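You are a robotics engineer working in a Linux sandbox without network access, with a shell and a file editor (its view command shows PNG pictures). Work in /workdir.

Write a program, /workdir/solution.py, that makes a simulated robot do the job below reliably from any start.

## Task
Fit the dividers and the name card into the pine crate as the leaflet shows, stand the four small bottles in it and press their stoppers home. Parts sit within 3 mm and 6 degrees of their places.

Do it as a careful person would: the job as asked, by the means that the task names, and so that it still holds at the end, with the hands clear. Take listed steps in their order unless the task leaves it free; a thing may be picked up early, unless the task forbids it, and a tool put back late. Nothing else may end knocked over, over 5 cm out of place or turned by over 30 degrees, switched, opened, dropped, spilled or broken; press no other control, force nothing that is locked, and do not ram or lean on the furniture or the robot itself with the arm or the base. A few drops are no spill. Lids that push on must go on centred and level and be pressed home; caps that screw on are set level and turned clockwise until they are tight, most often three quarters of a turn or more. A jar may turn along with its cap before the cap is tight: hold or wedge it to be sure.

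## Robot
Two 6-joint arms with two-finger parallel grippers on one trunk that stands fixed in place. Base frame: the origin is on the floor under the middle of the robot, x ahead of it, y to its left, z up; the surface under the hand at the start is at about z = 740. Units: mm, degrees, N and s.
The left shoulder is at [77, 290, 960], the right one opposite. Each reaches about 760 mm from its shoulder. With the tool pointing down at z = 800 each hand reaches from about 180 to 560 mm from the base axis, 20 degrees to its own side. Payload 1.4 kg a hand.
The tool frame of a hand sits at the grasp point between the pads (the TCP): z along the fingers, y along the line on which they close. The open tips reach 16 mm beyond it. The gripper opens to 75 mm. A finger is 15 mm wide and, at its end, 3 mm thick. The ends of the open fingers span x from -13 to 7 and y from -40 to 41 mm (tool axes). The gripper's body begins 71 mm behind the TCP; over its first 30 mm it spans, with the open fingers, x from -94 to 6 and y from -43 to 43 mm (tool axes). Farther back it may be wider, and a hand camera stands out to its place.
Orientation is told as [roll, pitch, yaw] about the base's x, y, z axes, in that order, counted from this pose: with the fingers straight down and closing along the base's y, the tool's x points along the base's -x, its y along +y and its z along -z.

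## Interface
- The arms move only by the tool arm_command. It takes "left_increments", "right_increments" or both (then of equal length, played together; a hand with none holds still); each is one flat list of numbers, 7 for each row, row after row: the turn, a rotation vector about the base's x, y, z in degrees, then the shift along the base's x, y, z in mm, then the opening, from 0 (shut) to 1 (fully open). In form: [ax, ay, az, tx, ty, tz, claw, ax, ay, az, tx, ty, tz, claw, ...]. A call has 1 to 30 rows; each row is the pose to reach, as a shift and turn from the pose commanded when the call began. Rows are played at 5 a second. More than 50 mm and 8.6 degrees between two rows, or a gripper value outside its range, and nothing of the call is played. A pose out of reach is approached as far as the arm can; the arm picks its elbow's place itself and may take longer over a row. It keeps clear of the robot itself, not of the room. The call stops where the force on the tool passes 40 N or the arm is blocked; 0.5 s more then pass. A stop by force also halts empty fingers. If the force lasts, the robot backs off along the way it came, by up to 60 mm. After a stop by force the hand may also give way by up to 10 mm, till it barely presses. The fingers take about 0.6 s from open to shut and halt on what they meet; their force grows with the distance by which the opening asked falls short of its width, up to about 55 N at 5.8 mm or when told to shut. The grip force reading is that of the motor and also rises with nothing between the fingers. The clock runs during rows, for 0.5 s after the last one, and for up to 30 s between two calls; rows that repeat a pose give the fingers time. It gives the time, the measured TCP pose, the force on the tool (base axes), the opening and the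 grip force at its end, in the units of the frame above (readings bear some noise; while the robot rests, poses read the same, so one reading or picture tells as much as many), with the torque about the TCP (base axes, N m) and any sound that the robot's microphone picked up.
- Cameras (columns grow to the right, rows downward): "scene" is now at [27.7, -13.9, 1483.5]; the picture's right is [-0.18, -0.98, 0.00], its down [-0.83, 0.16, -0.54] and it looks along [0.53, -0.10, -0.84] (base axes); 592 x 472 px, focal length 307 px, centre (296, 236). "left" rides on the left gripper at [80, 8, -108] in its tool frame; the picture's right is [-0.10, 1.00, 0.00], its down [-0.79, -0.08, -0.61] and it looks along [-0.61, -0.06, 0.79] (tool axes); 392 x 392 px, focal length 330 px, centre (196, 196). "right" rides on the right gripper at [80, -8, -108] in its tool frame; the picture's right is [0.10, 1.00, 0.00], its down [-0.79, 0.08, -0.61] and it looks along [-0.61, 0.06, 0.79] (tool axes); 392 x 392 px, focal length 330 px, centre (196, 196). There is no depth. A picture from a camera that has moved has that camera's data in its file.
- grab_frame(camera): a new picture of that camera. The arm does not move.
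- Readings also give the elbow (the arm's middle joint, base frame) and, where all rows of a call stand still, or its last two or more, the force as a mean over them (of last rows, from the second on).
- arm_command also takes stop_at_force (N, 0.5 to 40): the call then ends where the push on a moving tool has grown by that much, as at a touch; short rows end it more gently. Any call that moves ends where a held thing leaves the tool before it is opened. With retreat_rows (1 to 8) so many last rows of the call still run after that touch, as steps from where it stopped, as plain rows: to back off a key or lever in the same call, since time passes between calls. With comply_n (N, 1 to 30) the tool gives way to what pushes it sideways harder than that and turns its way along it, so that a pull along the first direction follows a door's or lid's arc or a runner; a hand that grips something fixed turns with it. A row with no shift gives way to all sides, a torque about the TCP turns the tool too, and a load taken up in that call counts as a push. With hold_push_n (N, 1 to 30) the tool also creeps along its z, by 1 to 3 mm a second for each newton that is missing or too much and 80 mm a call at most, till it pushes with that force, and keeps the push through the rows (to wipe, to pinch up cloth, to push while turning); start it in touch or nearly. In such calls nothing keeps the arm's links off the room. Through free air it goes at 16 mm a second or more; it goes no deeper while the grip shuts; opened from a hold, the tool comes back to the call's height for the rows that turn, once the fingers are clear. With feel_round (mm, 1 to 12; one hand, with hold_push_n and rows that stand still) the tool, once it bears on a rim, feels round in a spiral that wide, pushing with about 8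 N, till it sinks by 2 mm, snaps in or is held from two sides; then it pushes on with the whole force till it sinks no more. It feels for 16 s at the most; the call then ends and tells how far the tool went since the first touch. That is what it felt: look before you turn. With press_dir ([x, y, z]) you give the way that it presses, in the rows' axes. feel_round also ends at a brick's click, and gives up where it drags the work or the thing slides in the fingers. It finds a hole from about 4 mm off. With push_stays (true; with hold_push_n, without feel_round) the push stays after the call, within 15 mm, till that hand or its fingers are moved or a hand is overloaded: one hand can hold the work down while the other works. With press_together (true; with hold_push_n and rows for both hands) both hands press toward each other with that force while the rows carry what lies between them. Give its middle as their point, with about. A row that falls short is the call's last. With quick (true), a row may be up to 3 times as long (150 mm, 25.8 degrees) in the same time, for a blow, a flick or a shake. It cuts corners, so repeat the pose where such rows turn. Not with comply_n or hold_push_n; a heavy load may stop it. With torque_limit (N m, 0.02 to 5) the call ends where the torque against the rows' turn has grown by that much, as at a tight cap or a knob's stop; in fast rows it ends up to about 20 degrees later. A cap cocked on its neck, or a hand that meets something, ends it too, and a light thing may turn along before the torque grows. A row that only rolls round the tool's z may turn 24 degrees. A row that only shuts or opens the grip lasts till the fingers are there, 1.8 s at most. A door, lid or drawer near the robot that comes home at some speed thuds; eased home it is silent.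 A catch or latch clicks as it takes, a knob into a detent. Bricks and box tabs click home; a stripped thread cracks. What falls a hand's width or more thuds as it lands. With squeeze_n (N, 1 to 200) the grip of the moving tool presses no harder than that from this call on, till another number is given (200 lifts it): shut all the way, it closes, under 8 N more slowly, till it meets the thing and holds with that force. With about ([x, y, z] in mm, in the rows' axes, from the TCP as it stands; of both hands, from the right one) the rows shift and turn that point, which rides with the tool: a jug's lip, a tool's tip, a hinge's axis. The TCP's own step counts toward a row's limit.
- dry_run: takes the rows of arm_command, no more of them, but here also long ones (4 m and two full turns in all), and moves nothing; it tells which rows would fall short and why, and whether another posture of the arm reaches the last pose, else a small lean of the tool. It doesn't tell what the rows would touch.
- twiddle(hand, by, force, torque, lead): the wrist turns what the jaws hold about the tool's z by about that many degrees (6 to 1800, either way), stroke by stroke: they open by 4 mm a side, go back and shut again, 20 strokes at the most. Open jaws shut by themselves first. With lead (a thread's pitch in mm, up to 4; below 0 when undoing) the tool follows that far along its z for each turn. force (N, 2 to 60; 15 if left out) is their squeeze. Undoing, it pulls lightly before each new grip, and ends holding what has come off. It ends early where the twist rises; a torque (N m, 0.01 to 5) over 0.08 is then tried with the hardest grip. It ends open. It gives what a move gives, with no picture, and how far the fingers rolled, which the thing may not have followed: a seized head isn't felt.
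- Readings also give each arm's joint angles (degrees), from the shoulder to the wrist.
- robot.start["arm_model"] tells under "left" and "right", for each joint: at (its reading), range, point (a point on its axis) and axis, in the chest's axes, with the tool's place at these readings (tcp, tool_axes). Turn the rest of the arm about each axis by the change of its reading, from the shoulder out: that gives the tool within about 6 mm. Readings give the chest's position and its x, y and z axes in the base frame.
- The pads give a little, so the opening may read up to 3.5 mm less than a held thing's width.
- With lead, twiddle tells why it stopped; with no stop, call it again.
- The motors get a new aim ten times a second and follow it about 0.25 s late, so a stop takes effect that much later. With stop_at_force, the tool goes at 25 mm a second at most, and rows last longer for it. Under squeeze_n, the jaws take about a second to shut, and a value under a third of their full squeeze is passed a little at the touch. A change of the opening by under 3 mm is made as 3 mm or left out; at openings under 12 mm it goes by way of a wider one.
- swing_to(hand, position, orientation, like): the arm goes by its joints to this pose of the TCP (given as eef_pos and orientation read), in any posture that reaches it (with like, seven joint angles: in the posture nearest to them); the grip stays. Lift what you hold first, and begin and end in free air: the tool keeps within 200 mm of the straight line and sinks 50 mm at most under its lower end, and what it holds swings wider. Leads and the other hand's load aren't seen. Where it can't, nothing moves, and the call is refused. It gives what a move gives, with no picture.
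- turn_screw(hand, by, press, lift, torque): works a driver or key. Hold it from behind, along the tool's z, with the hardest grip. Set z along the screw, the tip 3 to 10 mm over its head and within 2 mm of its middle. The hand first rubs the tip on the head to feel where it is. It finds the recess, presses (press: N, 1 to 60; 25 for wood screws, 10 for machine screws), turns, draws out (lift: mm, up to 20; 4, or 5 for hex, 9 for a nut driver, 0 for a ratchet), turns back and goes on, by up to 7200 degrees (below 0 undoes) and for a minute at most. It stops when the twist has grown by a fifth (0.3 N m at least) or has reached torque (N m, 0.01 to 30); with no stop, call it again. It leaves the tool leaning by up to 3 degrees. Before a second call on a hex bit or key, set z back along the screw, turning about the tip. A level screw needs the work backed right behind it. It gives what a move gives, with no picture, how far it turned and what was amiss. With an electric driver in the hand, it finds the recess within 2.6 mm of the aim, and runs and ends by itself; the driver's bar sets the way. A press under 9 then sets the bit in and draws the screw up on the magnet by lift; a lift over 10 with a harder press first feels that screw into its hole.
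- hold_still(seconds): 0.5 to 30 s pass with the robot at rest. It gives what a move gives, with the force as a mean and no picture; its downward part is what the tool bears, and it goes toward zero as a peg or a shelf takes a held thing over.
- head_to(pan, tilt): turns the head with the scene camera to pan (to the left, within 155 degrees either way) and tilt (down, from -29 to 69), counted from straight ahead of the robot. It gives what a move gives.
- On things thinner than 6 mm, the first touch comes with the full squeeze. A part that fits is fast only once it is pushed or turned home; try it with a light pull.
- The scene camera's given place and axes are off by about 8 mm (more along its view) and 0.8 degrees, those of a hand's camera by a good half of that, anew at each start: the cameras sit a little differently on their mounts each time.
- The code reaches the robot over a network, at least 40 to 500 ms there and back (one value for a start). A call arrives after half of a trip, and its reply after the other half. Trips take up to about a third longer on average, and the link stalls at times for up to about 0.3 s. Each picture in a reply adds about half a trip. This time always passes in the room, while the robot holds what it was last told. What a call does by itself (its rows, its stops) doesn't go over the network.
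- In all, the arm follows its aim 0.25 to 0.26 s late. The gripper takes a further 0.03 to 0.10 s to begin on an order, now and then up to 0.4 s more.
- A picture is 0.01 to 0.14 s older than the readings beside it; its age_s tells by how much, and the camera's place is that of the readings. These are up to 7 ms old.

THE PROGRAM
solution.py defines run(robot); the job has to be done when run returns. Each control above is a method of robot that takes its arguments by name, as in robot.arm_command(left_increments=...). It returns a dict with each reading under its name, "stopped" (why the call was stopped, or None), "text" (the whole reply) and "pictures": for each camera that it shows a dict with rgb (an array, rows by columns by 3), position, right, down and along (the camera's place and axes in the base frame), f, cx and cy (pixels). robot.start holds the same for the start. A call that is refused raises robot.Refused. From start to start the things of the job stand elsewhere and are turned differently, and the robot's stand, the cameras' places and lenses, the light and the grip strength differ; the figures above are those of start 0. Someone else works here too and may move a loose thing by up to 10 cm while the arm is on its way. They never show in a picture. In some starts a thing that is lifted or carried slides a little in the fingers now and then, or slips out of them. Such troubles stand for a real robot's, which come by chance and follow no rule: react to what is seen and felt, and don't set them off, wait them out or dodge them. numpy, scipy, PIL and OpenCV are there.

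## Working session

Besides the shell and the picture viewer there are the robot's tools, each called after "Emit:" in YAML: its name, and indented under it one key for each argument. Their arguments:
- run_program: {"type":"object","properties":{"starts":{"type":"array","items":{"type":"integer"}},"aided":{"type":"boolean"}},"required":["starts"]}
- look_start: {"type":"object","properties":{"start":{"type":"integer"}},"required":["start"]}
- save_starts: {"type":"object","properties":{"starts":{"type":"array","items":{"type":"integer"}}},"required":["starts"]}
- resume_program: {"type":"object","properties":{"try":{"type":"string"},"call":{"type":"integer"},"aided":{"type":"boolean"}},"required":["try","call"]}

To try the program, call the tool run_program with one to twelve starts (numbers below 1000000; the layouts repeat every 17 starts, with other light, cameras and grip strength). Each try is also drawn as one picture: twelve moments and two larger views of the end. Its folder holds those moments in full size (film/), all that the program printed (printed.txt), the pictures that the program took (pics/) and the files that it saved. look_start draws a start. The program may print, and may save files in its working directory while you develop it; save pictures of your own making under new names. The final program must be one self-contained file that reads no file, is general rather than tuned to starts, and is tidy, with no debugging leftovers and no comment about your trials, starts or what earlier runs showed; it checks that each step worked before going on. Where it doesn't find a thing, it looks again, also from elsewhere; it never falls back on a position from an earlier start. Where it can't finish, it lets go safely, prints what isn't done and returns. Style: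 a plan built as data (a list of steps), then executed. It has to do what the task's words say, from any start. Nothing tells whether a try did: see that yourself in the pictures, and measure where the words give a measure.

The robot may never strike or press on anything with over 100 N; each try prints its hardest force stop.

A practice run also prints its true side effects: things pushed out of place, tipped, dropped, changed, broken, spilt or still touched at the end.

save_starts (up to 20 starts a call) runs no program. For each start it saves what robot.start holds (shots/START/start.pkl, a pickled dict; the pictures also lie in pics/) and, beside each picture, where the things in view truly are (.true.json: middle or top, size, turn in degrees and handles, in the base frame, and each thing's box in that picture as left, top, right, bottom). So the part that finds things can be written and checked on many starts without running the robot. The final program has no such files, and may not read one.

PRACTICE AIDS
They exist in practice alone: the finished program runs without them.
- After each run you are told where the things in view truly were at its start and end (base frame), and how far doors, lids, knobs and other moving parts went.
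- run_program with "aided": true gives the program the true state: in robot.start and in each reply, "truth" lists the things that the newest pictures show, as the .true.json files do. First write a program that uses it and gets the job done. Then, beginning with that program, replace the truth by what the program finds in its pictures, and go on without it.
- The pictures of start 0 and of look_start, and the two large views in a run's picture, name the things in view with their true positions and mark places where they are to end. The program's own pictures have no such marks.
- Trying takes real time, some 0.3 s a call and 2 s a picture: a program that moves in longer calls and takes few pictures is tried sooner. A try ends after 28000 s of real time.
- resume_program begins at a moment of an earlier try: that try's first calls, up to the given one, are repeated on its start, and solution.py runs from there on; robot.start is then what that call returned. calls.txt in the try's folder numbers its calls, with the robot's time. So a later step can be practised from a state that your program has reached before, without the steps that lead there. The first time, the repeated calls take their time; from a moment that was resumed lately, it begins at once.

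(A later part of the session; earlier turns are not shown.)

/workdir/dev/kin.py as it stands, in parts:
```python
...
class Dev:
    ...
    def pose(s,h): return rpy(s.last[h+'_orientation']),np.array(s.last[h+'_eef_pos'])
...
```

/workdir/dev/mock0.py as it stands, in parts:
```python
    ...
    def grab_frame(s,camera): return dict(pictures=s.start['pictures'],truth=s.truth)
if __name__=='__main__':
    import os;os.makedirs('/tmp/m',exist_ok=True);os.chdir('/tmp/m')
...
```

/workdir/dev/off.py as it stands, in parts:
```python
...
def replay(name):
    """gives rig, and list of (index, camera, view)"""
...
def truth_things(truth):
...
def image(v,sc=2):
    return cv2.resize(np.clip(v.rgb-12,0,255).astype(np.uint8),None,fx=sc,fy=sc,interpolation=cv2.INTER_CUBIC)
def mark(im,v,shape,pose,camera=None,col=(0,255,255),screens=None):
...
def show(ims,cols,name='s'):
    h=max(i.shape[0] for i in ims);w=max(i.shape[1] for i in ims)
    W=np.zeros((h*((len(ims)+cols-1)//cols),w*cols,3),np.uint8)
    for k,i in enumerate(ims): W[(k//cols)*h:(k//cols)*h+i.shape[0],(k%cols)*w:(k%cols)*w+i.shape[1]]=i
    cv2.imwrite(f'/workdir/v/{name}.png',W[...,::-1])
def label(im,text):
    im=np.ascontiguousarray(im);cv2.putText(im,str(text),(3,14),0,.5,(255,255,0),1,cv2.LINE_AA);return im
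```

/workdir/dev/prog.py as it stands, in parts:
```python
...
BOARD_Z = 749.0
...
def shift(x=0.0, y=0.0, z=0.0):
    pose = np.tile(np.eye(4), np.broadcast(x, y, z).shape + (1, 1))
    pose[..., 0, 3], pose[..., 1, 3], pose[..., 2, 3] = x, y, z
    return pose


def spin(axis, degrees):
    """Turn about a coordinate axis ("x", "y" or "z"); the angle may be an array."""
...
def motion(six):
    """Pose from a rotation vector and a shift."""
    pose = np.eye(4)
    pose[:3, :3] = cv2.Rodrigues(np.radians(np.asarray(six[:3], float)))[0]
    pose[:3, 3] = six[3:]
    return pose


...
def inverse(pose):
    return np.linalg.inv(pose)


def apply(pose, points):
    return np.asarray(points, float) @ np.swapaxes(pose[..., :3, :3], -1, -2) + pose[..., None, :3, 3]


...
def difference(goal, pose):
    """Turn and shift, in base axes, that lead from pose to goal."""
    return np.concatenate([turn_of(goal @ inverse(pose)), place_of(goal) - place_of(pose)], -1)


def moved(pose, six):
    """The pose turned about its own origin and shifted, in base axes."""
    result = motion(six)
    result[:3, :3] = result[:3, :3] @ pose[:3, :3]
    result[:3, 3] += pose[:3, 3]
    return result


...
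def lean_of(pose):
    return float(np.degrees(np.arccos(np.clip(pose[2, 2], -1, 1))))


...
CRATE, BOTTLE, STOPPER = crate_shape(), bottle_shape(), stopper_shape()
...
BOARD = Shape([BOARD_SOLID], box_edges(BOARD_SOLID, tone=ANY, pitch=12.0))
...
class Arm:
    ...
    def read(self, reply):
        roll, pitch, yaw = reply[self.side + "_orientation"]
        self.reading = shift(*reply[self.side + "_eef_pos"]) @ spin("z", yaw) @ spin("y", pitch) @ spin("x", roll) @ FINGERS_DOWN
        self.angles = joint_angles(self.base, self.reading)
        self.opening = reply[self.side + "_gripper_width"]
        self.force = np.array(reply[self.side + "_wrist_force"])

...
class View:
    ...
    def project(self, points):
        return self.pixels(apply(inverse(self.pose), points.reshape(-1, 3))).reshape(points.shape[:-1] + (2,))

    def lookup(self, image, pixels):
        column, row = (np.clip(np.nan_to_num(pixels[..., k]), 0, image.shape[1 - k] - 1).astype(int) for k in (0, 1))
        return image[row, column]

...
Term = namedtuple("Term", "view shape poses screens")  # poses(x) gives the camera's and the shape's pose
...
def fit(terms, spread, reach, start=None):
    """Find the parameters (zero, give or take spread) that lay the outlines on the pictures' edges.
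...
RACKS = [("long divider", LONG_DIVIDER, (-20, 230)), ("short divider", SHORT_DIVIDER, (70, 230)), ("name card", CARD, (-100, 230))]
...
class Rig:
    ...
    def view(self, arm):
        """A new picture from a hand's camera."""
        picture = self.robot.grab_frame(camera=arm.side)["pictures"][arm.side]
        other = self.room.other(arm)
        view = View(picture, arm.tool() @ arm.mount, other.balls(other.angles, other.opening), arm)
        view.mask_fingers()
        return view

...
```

View /workdir/v/s.png

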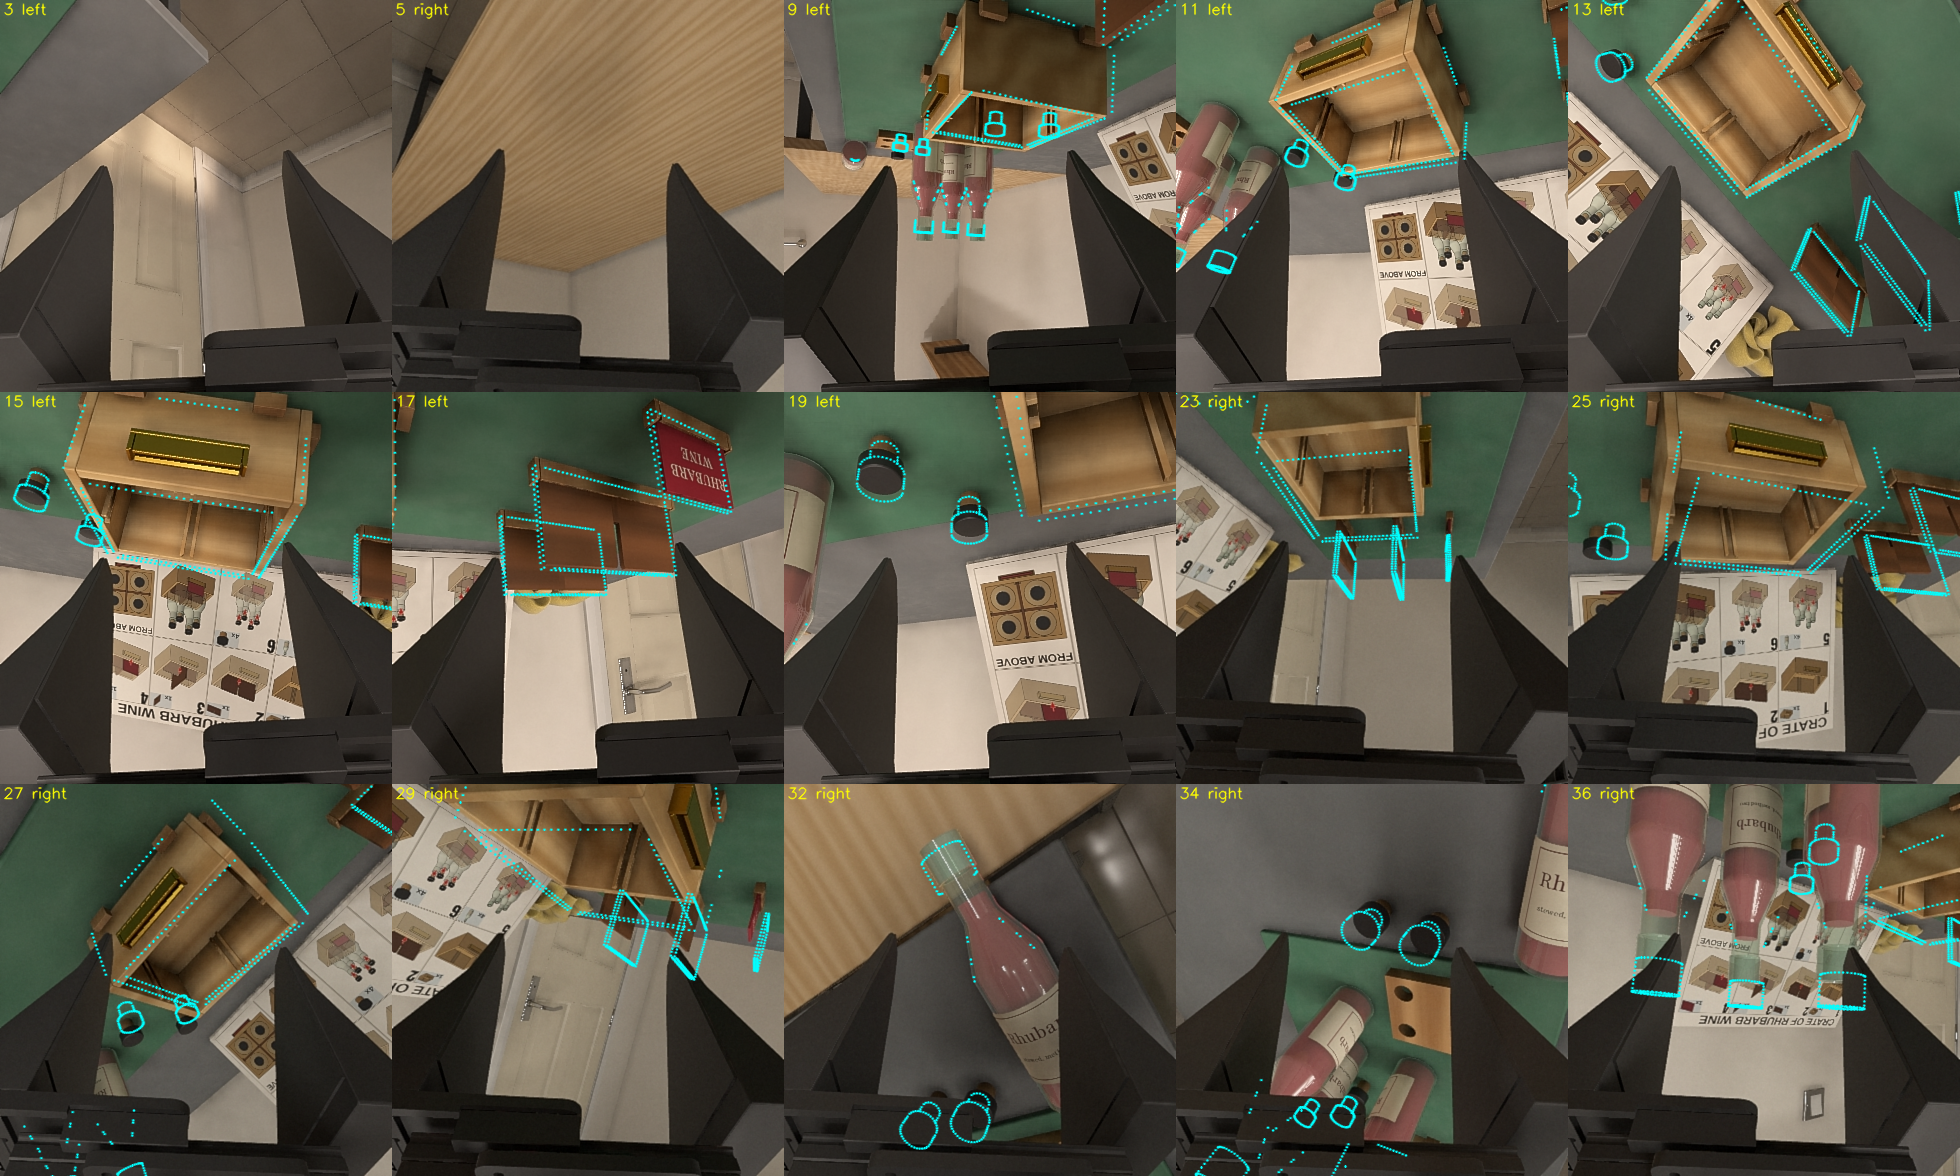

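```bash
cd /workdir/dev; cat > t3.py <<'E'
from off import *
def tints(view,blur=0.6):
    r,g,b=np.moveaxis(np.log(cv2.GaussianBlur(view.rgb,(0,0),blur)),-1,0)
    return np.dstack([r-g,b-g,(r+g+b)/3])
def find_board(view):
    pitch=4.0
    x,y=np.meshgrid(np.arange(100,900,pitch),np.arange(-800,800,pitch),indexing='ij')
    px=view.project(np.dstack([x,y,0*x+BOARD_Z]))
    red=view.lookup(tints(view,1.0)[...,0],px)
    ok=view.lookup(view.free,px)>0
    low,mid=np.percentile(red[ok],[6,50])
    green=cv2.morphologyEx(((red<(0.6*low+0.4*mid))&ok).astype(np.uint8),cv2.MORPH_OPEN,np.ones((3,3)))
    n,lab,st,_=cv2.connectedComponentsWithStats(cv2.dilate(green,np.ones((9,9))))
    sel=(lab==1+np.argmax(st[1:,4]))&(green>0)
    (cx,cy),(w,h),a=cv2.minAreaRect(np.c_[x[sel],y[sel]].astype(np.float32))
    if w>h: a+=90;w,h=h,w
    return shift(cx,cy,BOARD_Z)@spin('z',(a+90)%180-90),(w,h)
def anchor(view):
    b0,size=find_board(view)
    cam=view.pose
    def board(x): return moved(b0,[0,0,x[8],x[6],x[7],0])
    terms=[Term(view,BOARD,lambda x:(cam@motion(x[:6]),board(x)),[]),Term(view,CRATE,lambda x:(cam@motion(x[:6]),board(x)),[])]
    for n,s,xy in RACKS[:0]: terms.append(Term(view,s,lambda x,xy=xy:(cam@motion(x[:6]),board(x)@shift(*xy)),[]))
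    f=fit(terms,[.6,.6,.6,5,5,9,30,30,3],18)
    return board(f.x),motion(f.x[:6]),f,size
if __name__=='__main__':
    ims=[]
    for s in range(17,34):
        rig,V,T=replay(s);board,things=truth_things(T)
        v=[v for v in V if v.cam=='scene'][0]
        b,e,f,size=anchor(v);v.pose=v.pose@e
        print(s,difference(b,board),np.array(size),f.x[:6],np.array(f.support))
        im=image(v,2)
        for t in things: mark(im,v,t.shape,b@inverse(board)@t.pose)
        mark(im,v,BOARD,b)
        ims.append(label(im[250:700,150:1150],s))
    show(ims[:8],2)
E
python3 t3.py
```

```text
17 [ 0.    0.   -0.2  10.47  4.55  0.  ] [316. 780.] [ -0.22  -0.14   0.09   0.07  -2.63 -13.91] [0.92 0.94]
18 [  0.     0.    -0.29 -10.7   -1.18   0.  ] [321.21 796.38] [ 0.37  0.25 -0.18 -0.17  1.29  5.65] [0.96 0.93]
19 [0.   0.   0.69 2.34 2.71 0.  ] [332. 816.] [ 0.06  0.56 -0.37 -0.37  3.15 16.35] [0.91 0.93]
20 [0.   0.   0.09 5.45 0.42 0.  ] [328.81 809.18] [-0.25 -0.36  0.23  0.13  2.46 13.68] [0.93 0.92]
21 [ 0.    0.   -0.18 -1.24  4.07  0.  ] [319.49 780.78] [ -0.17   0.06  -0.03   0.05  -2.5  -13.2 ] [0.92 0.95]
22 [ 0.    0.   -0.09 -7.9   0.4   0.  ] [328.3  809.11] [-0.05  0.43 -0.28 -0.29  2.6  13.88] [0.95 1.  ]
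23 [  0.     0.     0.11  13.47 217.35   0.  ] [332. 396.] [-0.74  0.31 -0.19 -0.31 -0.59 -1.16] [0.62 0.38]
24 [ 0.    0.    0.7  -0.91  1.2   0.  ] [320. 788.] [ 0.55  0.44 -0.29 -0.29  0.52  0.6 ] [0.89 1.  ]
25 [ 0.    0.   -0.2  -7.6   0.77  0.  ] [324. 800.] [-0.23  0.35 -0.25 -0.21  0.38  3.06] [0.92 0.84]
26 [  0.     0.    -0.88 -11.44 -10.62   0.  ] [320.82 787.85] [ 0.08  0.21 -0.15 -0.12 -0.71 -4.  ] [0.94 0.95]
27 [0.   0.   0.1  1.74 2.36 0.  ] [324. 800.] [-0.41 -0.15  0.1   0.01  0.6   4.  ] [0.95 1.  ]
28 [ 0.    0.   -0.35  3.18 -2.74  0.  ] [320. 796.] [ 0.21 -0.73  0.47  0.37  1.79  8.34] [0.95 0.95]
29 [ 0.    0.   -0.31  1.4   2.6   0.  ] [324.33 797.69] [-0.18  0.39 -0.26 -0.23 -0.01  0.43] [0.97 0.96]
30 [ 0.    0.   -0.22  2.08 22.17  0.  ] [332. 812.] [-0.68  0.16 -0.1  -0.01 -0.24  0.61] [0.84 0.68]
31 [ 0.    0.    0.59 -3.18  0.79  0.  ] [330.31 809.94] [-0.27  0.02 -0.02 -0.02  2.18 12.79] [0.92 0.97]
32 [ 0.    0.   -0.39  5.1  -7.46  0.  ] [316. 784.] [ 0.3  -0.3   0.17  0.14 -0.33 -3.42] [0.91 0.85]
33 [ 0.    0.   -0.37 -0.56 -3.51  0.  ] [316. 788.] [-0.12 -0.51  0.34  0.35 -0.97 -5.01] [0.96 0.89]
```

View /workdir/v/s.png

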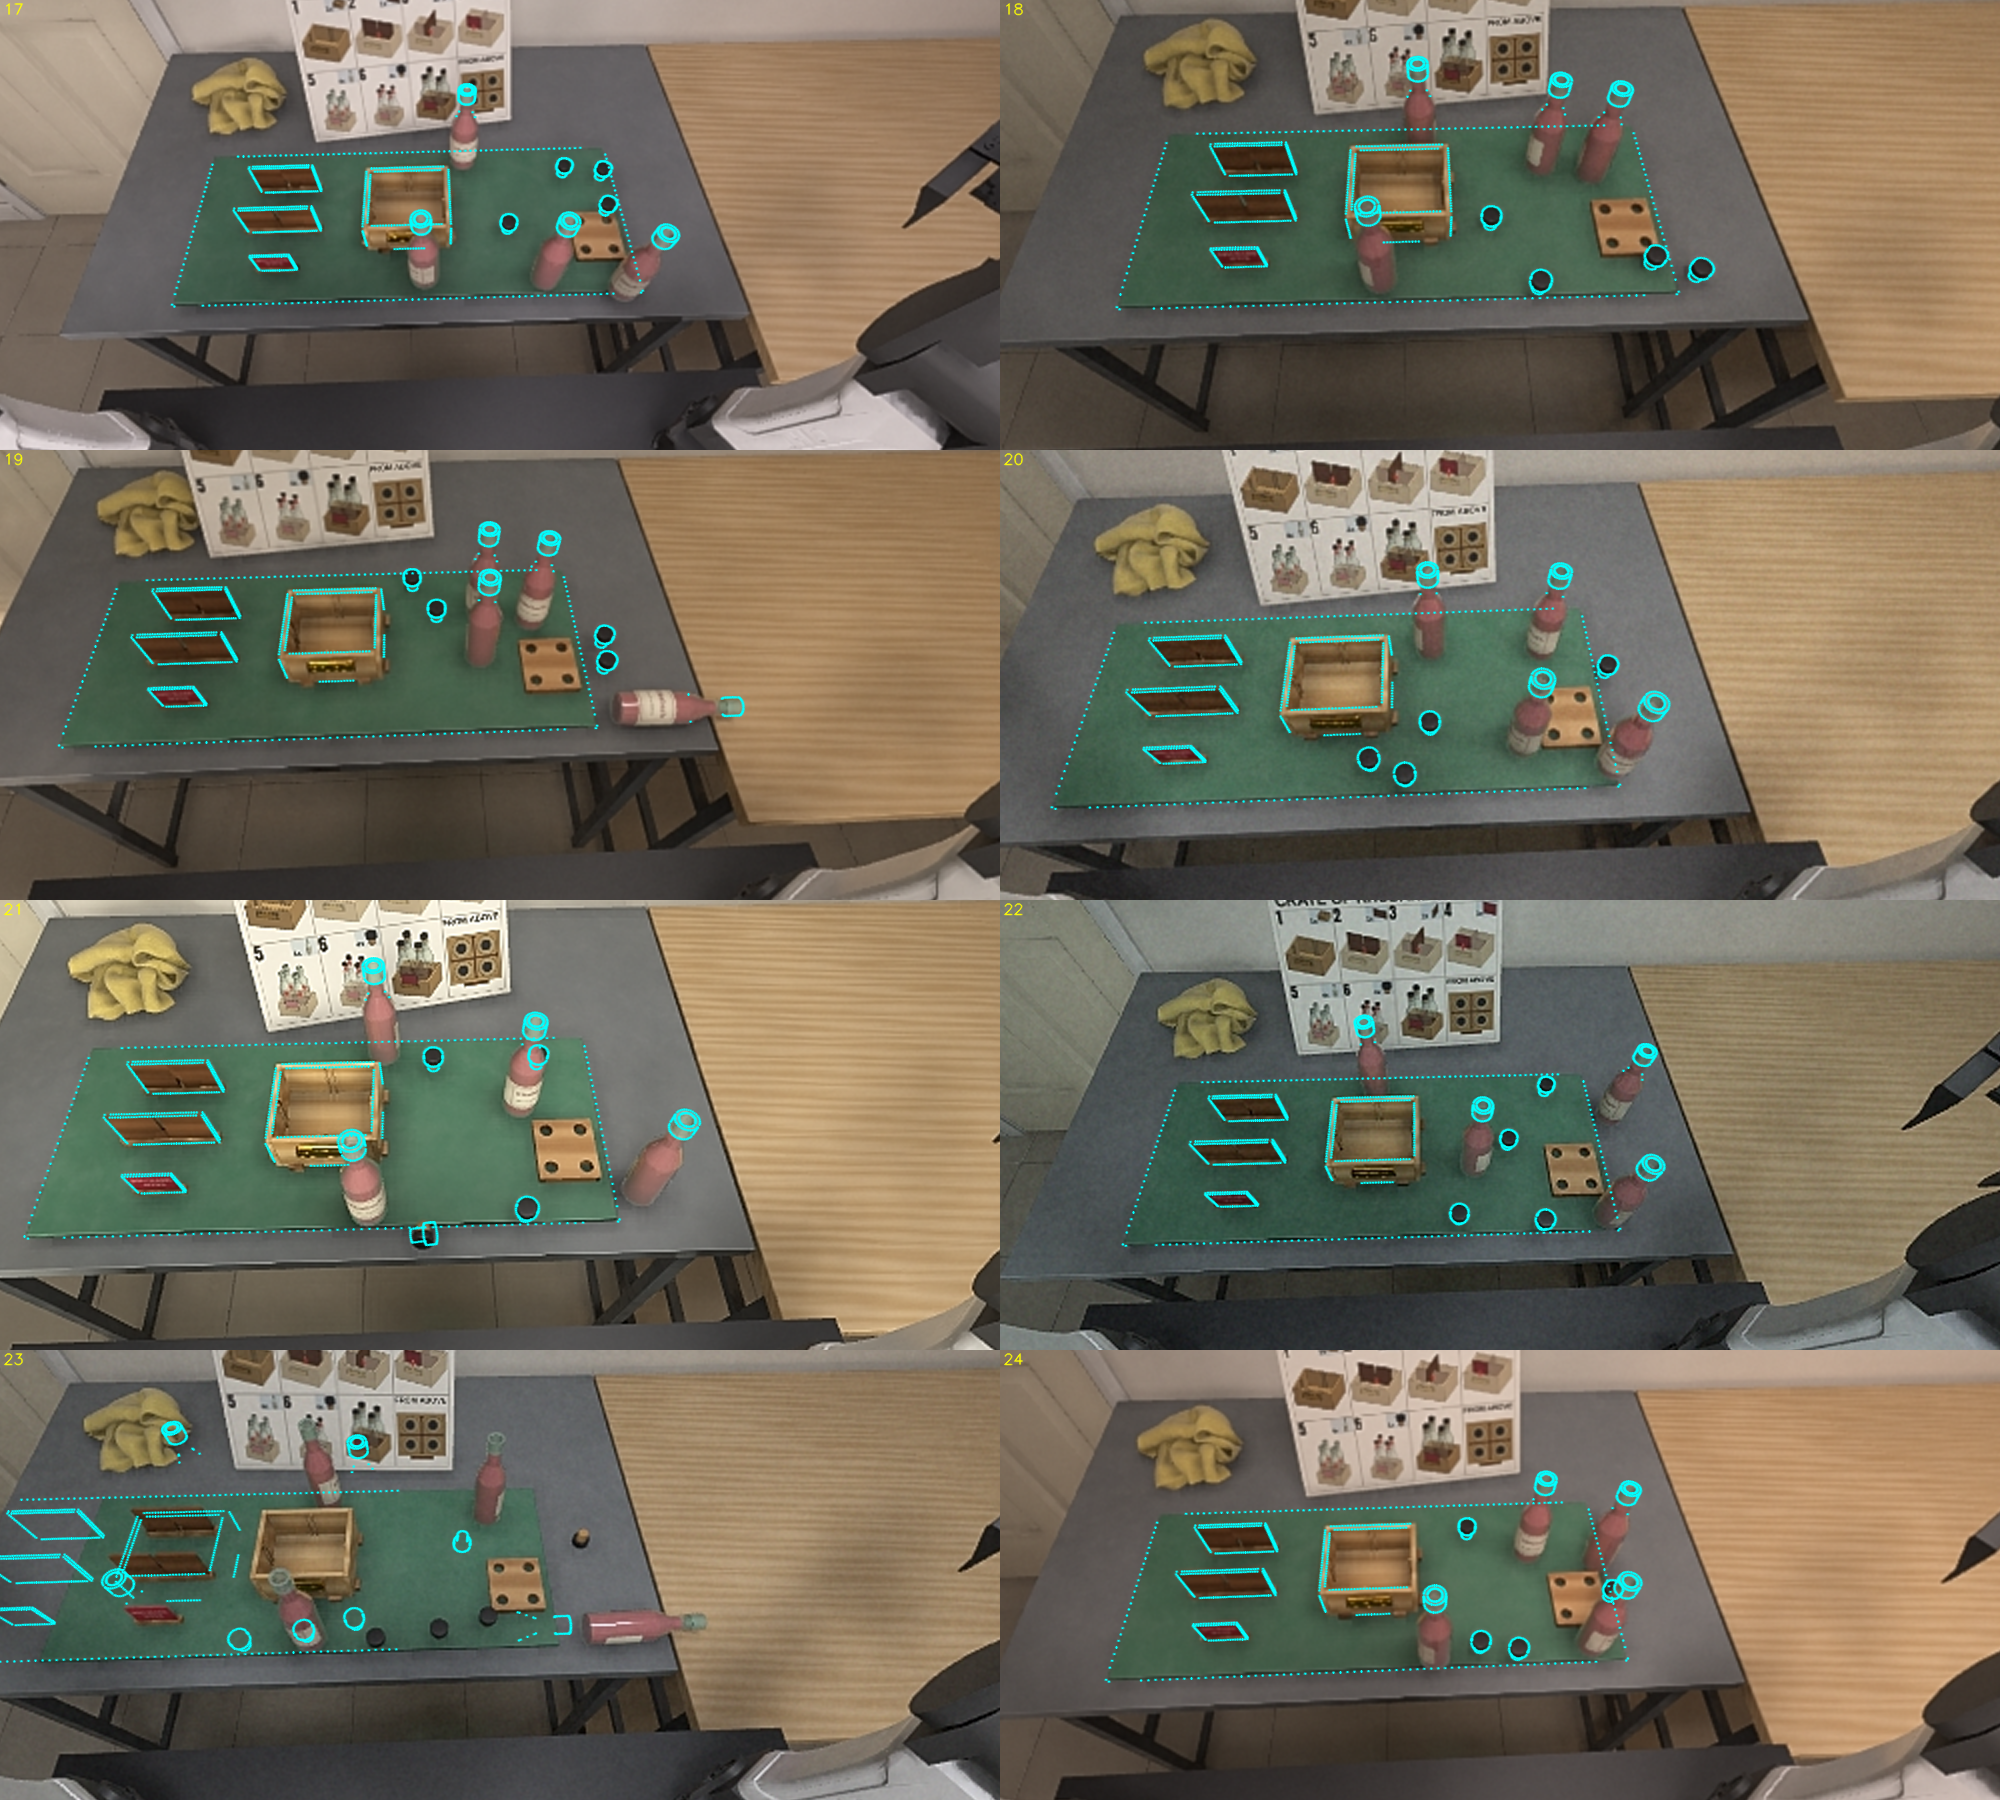

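```bash
cd /workdir/dev; python3 - <<'E'
import re
s=open('t3.py').read()
s=s.replace("""    n,lab,st,_=cv2.connectedComponentsWithStats(cv2.dilate(green,np.ones((9,9))))
    sel=(lab==1+np.argmax(st[1:,4]))&(green>0)
""","""    n,lab,st,_=cv2.connectedComponentsWithStats(green)
    sel=(st[lab,4]>0.15*st[1:,4].max())&(green>0)
""")
open('t3.py','w').write(s)
E
cat > t4.py <<'E'
from t3 import *
import matplotlib;matplotlib.use('Agg');import matplotlib.pyplot as plt
C={}
for s in range(17,34):
    rig,V,T=replay(s);board,things=truth_things(T)
    v=[v for v in V if v.cam=='scene'][0]
    b,e,f,size=anchor(v);v.pose=v.pose@e
    if min(f.support)<.8: print(s,f.support,size)
    t=tints(v);D=b@inverse(board)
    def at(P): return v.lookup(t,v.project(apply(D,P)))
    g=np.median(at(apply(board,[(x,y,0) for x in range(-140,141,20) for y in range(-380,381,20)])),0)
    C.setdefault('g',[]).append(g)
    C.setdefault('board',[]).extend(at(apply(board,[(x,y,0) for x in (-140,140) for y in (100,370)]))-g)
    C.setdefault('table',[]).extend(at(apply(board,[(x,y,-9) for x in (-185,180) for y in (400,200)]+[(100,-520,-9),(200,-520,-9)]))-g)
    C.setdefault('desk',[]).extend(at(apply(board,[(x,-680,-9) for x in (-100,0,100)]))-g)
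    C.setdefault('crate',[]).extend(at(apply(board,[(0,0,8),(58,30,40),(0,70,69),(-60,-345,16)]))-g)
    C.setdefault('divider',[]).extend(at(apply(board,[(-20,200,50),(70,200,55)]))-g)
    for th in things:
        if th.shape is BOTTLE: C.setdefault('pink',[]).extend(at(apply(th.pose,[(0,0,z) for z in (125,135,145)]))-g)
        if th.shape is STOPPER and lean_of(th.pose)<5: C.setdefault('cap',[]).extend(at(apply(th.pose,[(0,0,29)]))-g)
fig,ax=plt.subplots(1,2,figsize=(14,6))
print(np.array(C.pop('g')).T)
for k,a in C.items():
    a=np.array(a);ax[0].plot(a[:,0],a[:,1],'.',label=k);ax[1].plot(a[:,0],a[:,2],'.')
ax[0].legend();ax[0].grid();ax[1].grid();plt.tight_layout();plt.savefig('../v/s.png',dpi=80)
E
python3 t4.py
```

```text
Traceback (most recent call last):
  File "/workdir/dev/t4.py", line 2, in <module>
    import matplotlib;matplotlib.use('Agg');import matplotlib.pyplot as plt
    ^^^^^^^^^^^^^^^^^
ModuleNotFoundError: No module named 'matplotlib'
```

View /workdir/v/s.png

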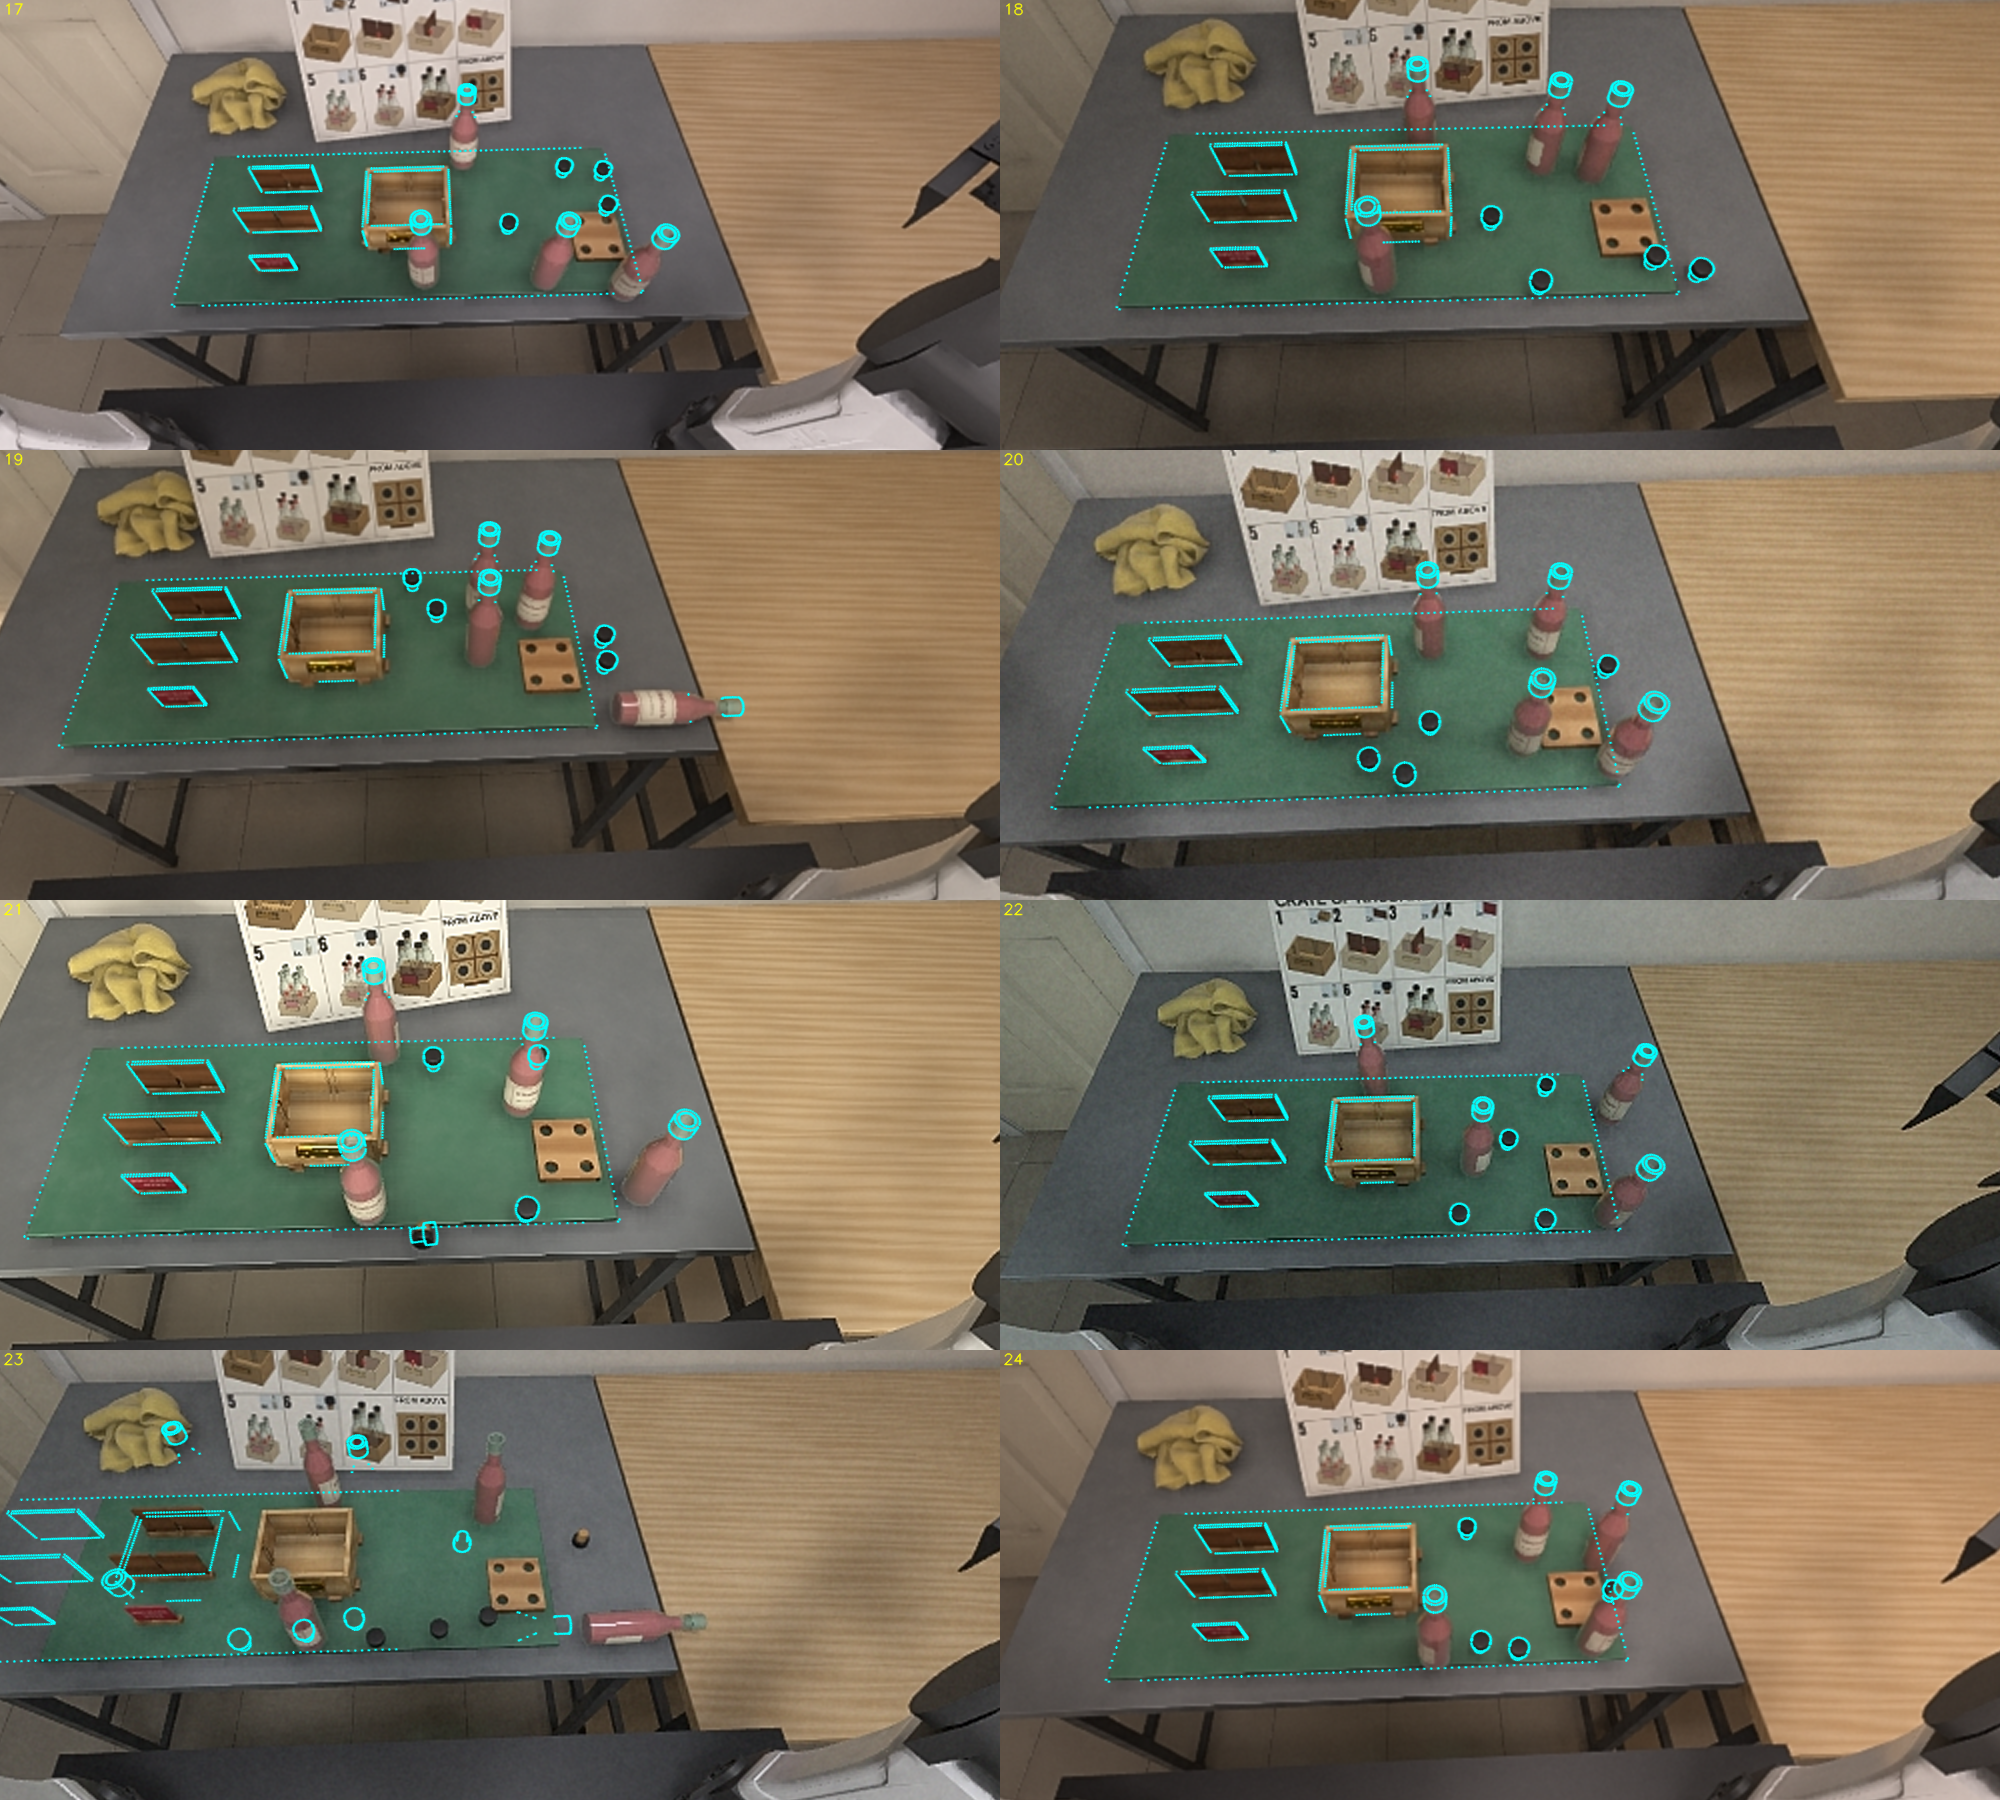

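```bash
cd /workdir/dev; sed -i '/matplotlib/d;/^fig,ax/d;/^ax\[0\]/d' t4.py; sed -i 's/a=np.array(a);ax.*/print(k.ljust(8),*np.percentile(a,[2,15,50,85,98],axis=0).T)/' t4.py; python3 t4.py
```

```text
23 [np.float64(0.7925531914893617), np.float64(0.9137055837563451)] (332.0, 816.0)
30 [np.float64(0.8404255319148937), np.float64(0.6797385620915033)] (332.0, 812.0)
[[-0.25 -0.25 -0.24 -0.28 -0.29 -0.35 -0.31 -0.22 -0.27 -0.21 -0.26 -0.25 -0.25 -0.21 -0.24 -0.21 -0.27]
 [-0.18 -0.21 -0.23 -0.2  -0.22 -0.17 -0.17 -0.22 -0.19 -0.27 -0.2  -0.21 -0.25 -0.25 -0.19 -0.24 -0.22]
 [ 4.51  4.46  4.44  4.58  4.68  4.39  4.54  4.52  4.68  4.65  4.5   4.64  4.73  4.53  4.76  4.45  4.6 ]]
board    [-0.08 -0.06 -0.05 -0.01 -0.  ] [-0.03 -0.01 -0.    0.01  0.01] [-0.19 -0.09 -0.02  0.03  0.06]
table    [0.26 0.27 0.28 0.29 0.3 ] [0.16 0.18 0.19 0.2  0.21] [-0.05  0.04  0.13  0.25  0.3 ]
desk     [0.43 0.43 0.44 0.46 0.46] [-0.08 -0.07 -0.06 -0.04 -0.03] [0.42 0.45 0.5  0.55 0.59]
crate    [0.42 0.48 0.5  0.56 0.57] [-0.22 -0.19 -0.17 -0.14 -0.12] [-0.02  0.19  0.33  0.38  0.43]
divider  [0.62 0.63 0.65 0.69 0.7 ] [-0.29 -0.26 -0.23 -0.19 -0.15] [-0.65 -0.61 -0.51 -0.33 -0.27]
pink     [0.32 0.55 0.64 0.68 0.71] [0.11 0.13 0.16 0.19 0.21] [-0.1   0.07  0.19  0.33  0.44]
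cap      [0.17 0.3  0.32 0.33 0.43] [0.05 0.17 0.18 0.2  0.21] [-0.64 -0.54 -0.47 -0.35 -0.15]
```

```bash
cd /workdir/dev; python3 - <<'E'
from t3 import *
rig,V,T=replay(21);board,things=truth_things(T)
v=[v for v in V if v.cam=='scene'][0]
print(v.raw['rgb'][255:258,130],v.rgb[255,130],tints(v)[255,130])
im=cv2.imread(glob.glob('../runs/007_start21/pics/*scene.png')[1]);print(im[255,130])
v=V[4];print(v.raw['rgb'][::60,5], v.raw.keys())
E
```

```text
[[ 78 116  89]
 [ 82 120  92]
 [ 80 119  91]] [ 90. 128. 101.] [-0.35 -0.24  4.67]
[ 89 116  78]
[[104 105 105]
 [174 147 131]
 [176 120 113]
 [127 137 116]
 [204 178 133]
 [ 69  68  62]
 [160 152 140]] dict_keys(['position', 'right', 'down', 'along', 'f', 'cx', 'cy', 'age_s', 'rgb'])
```

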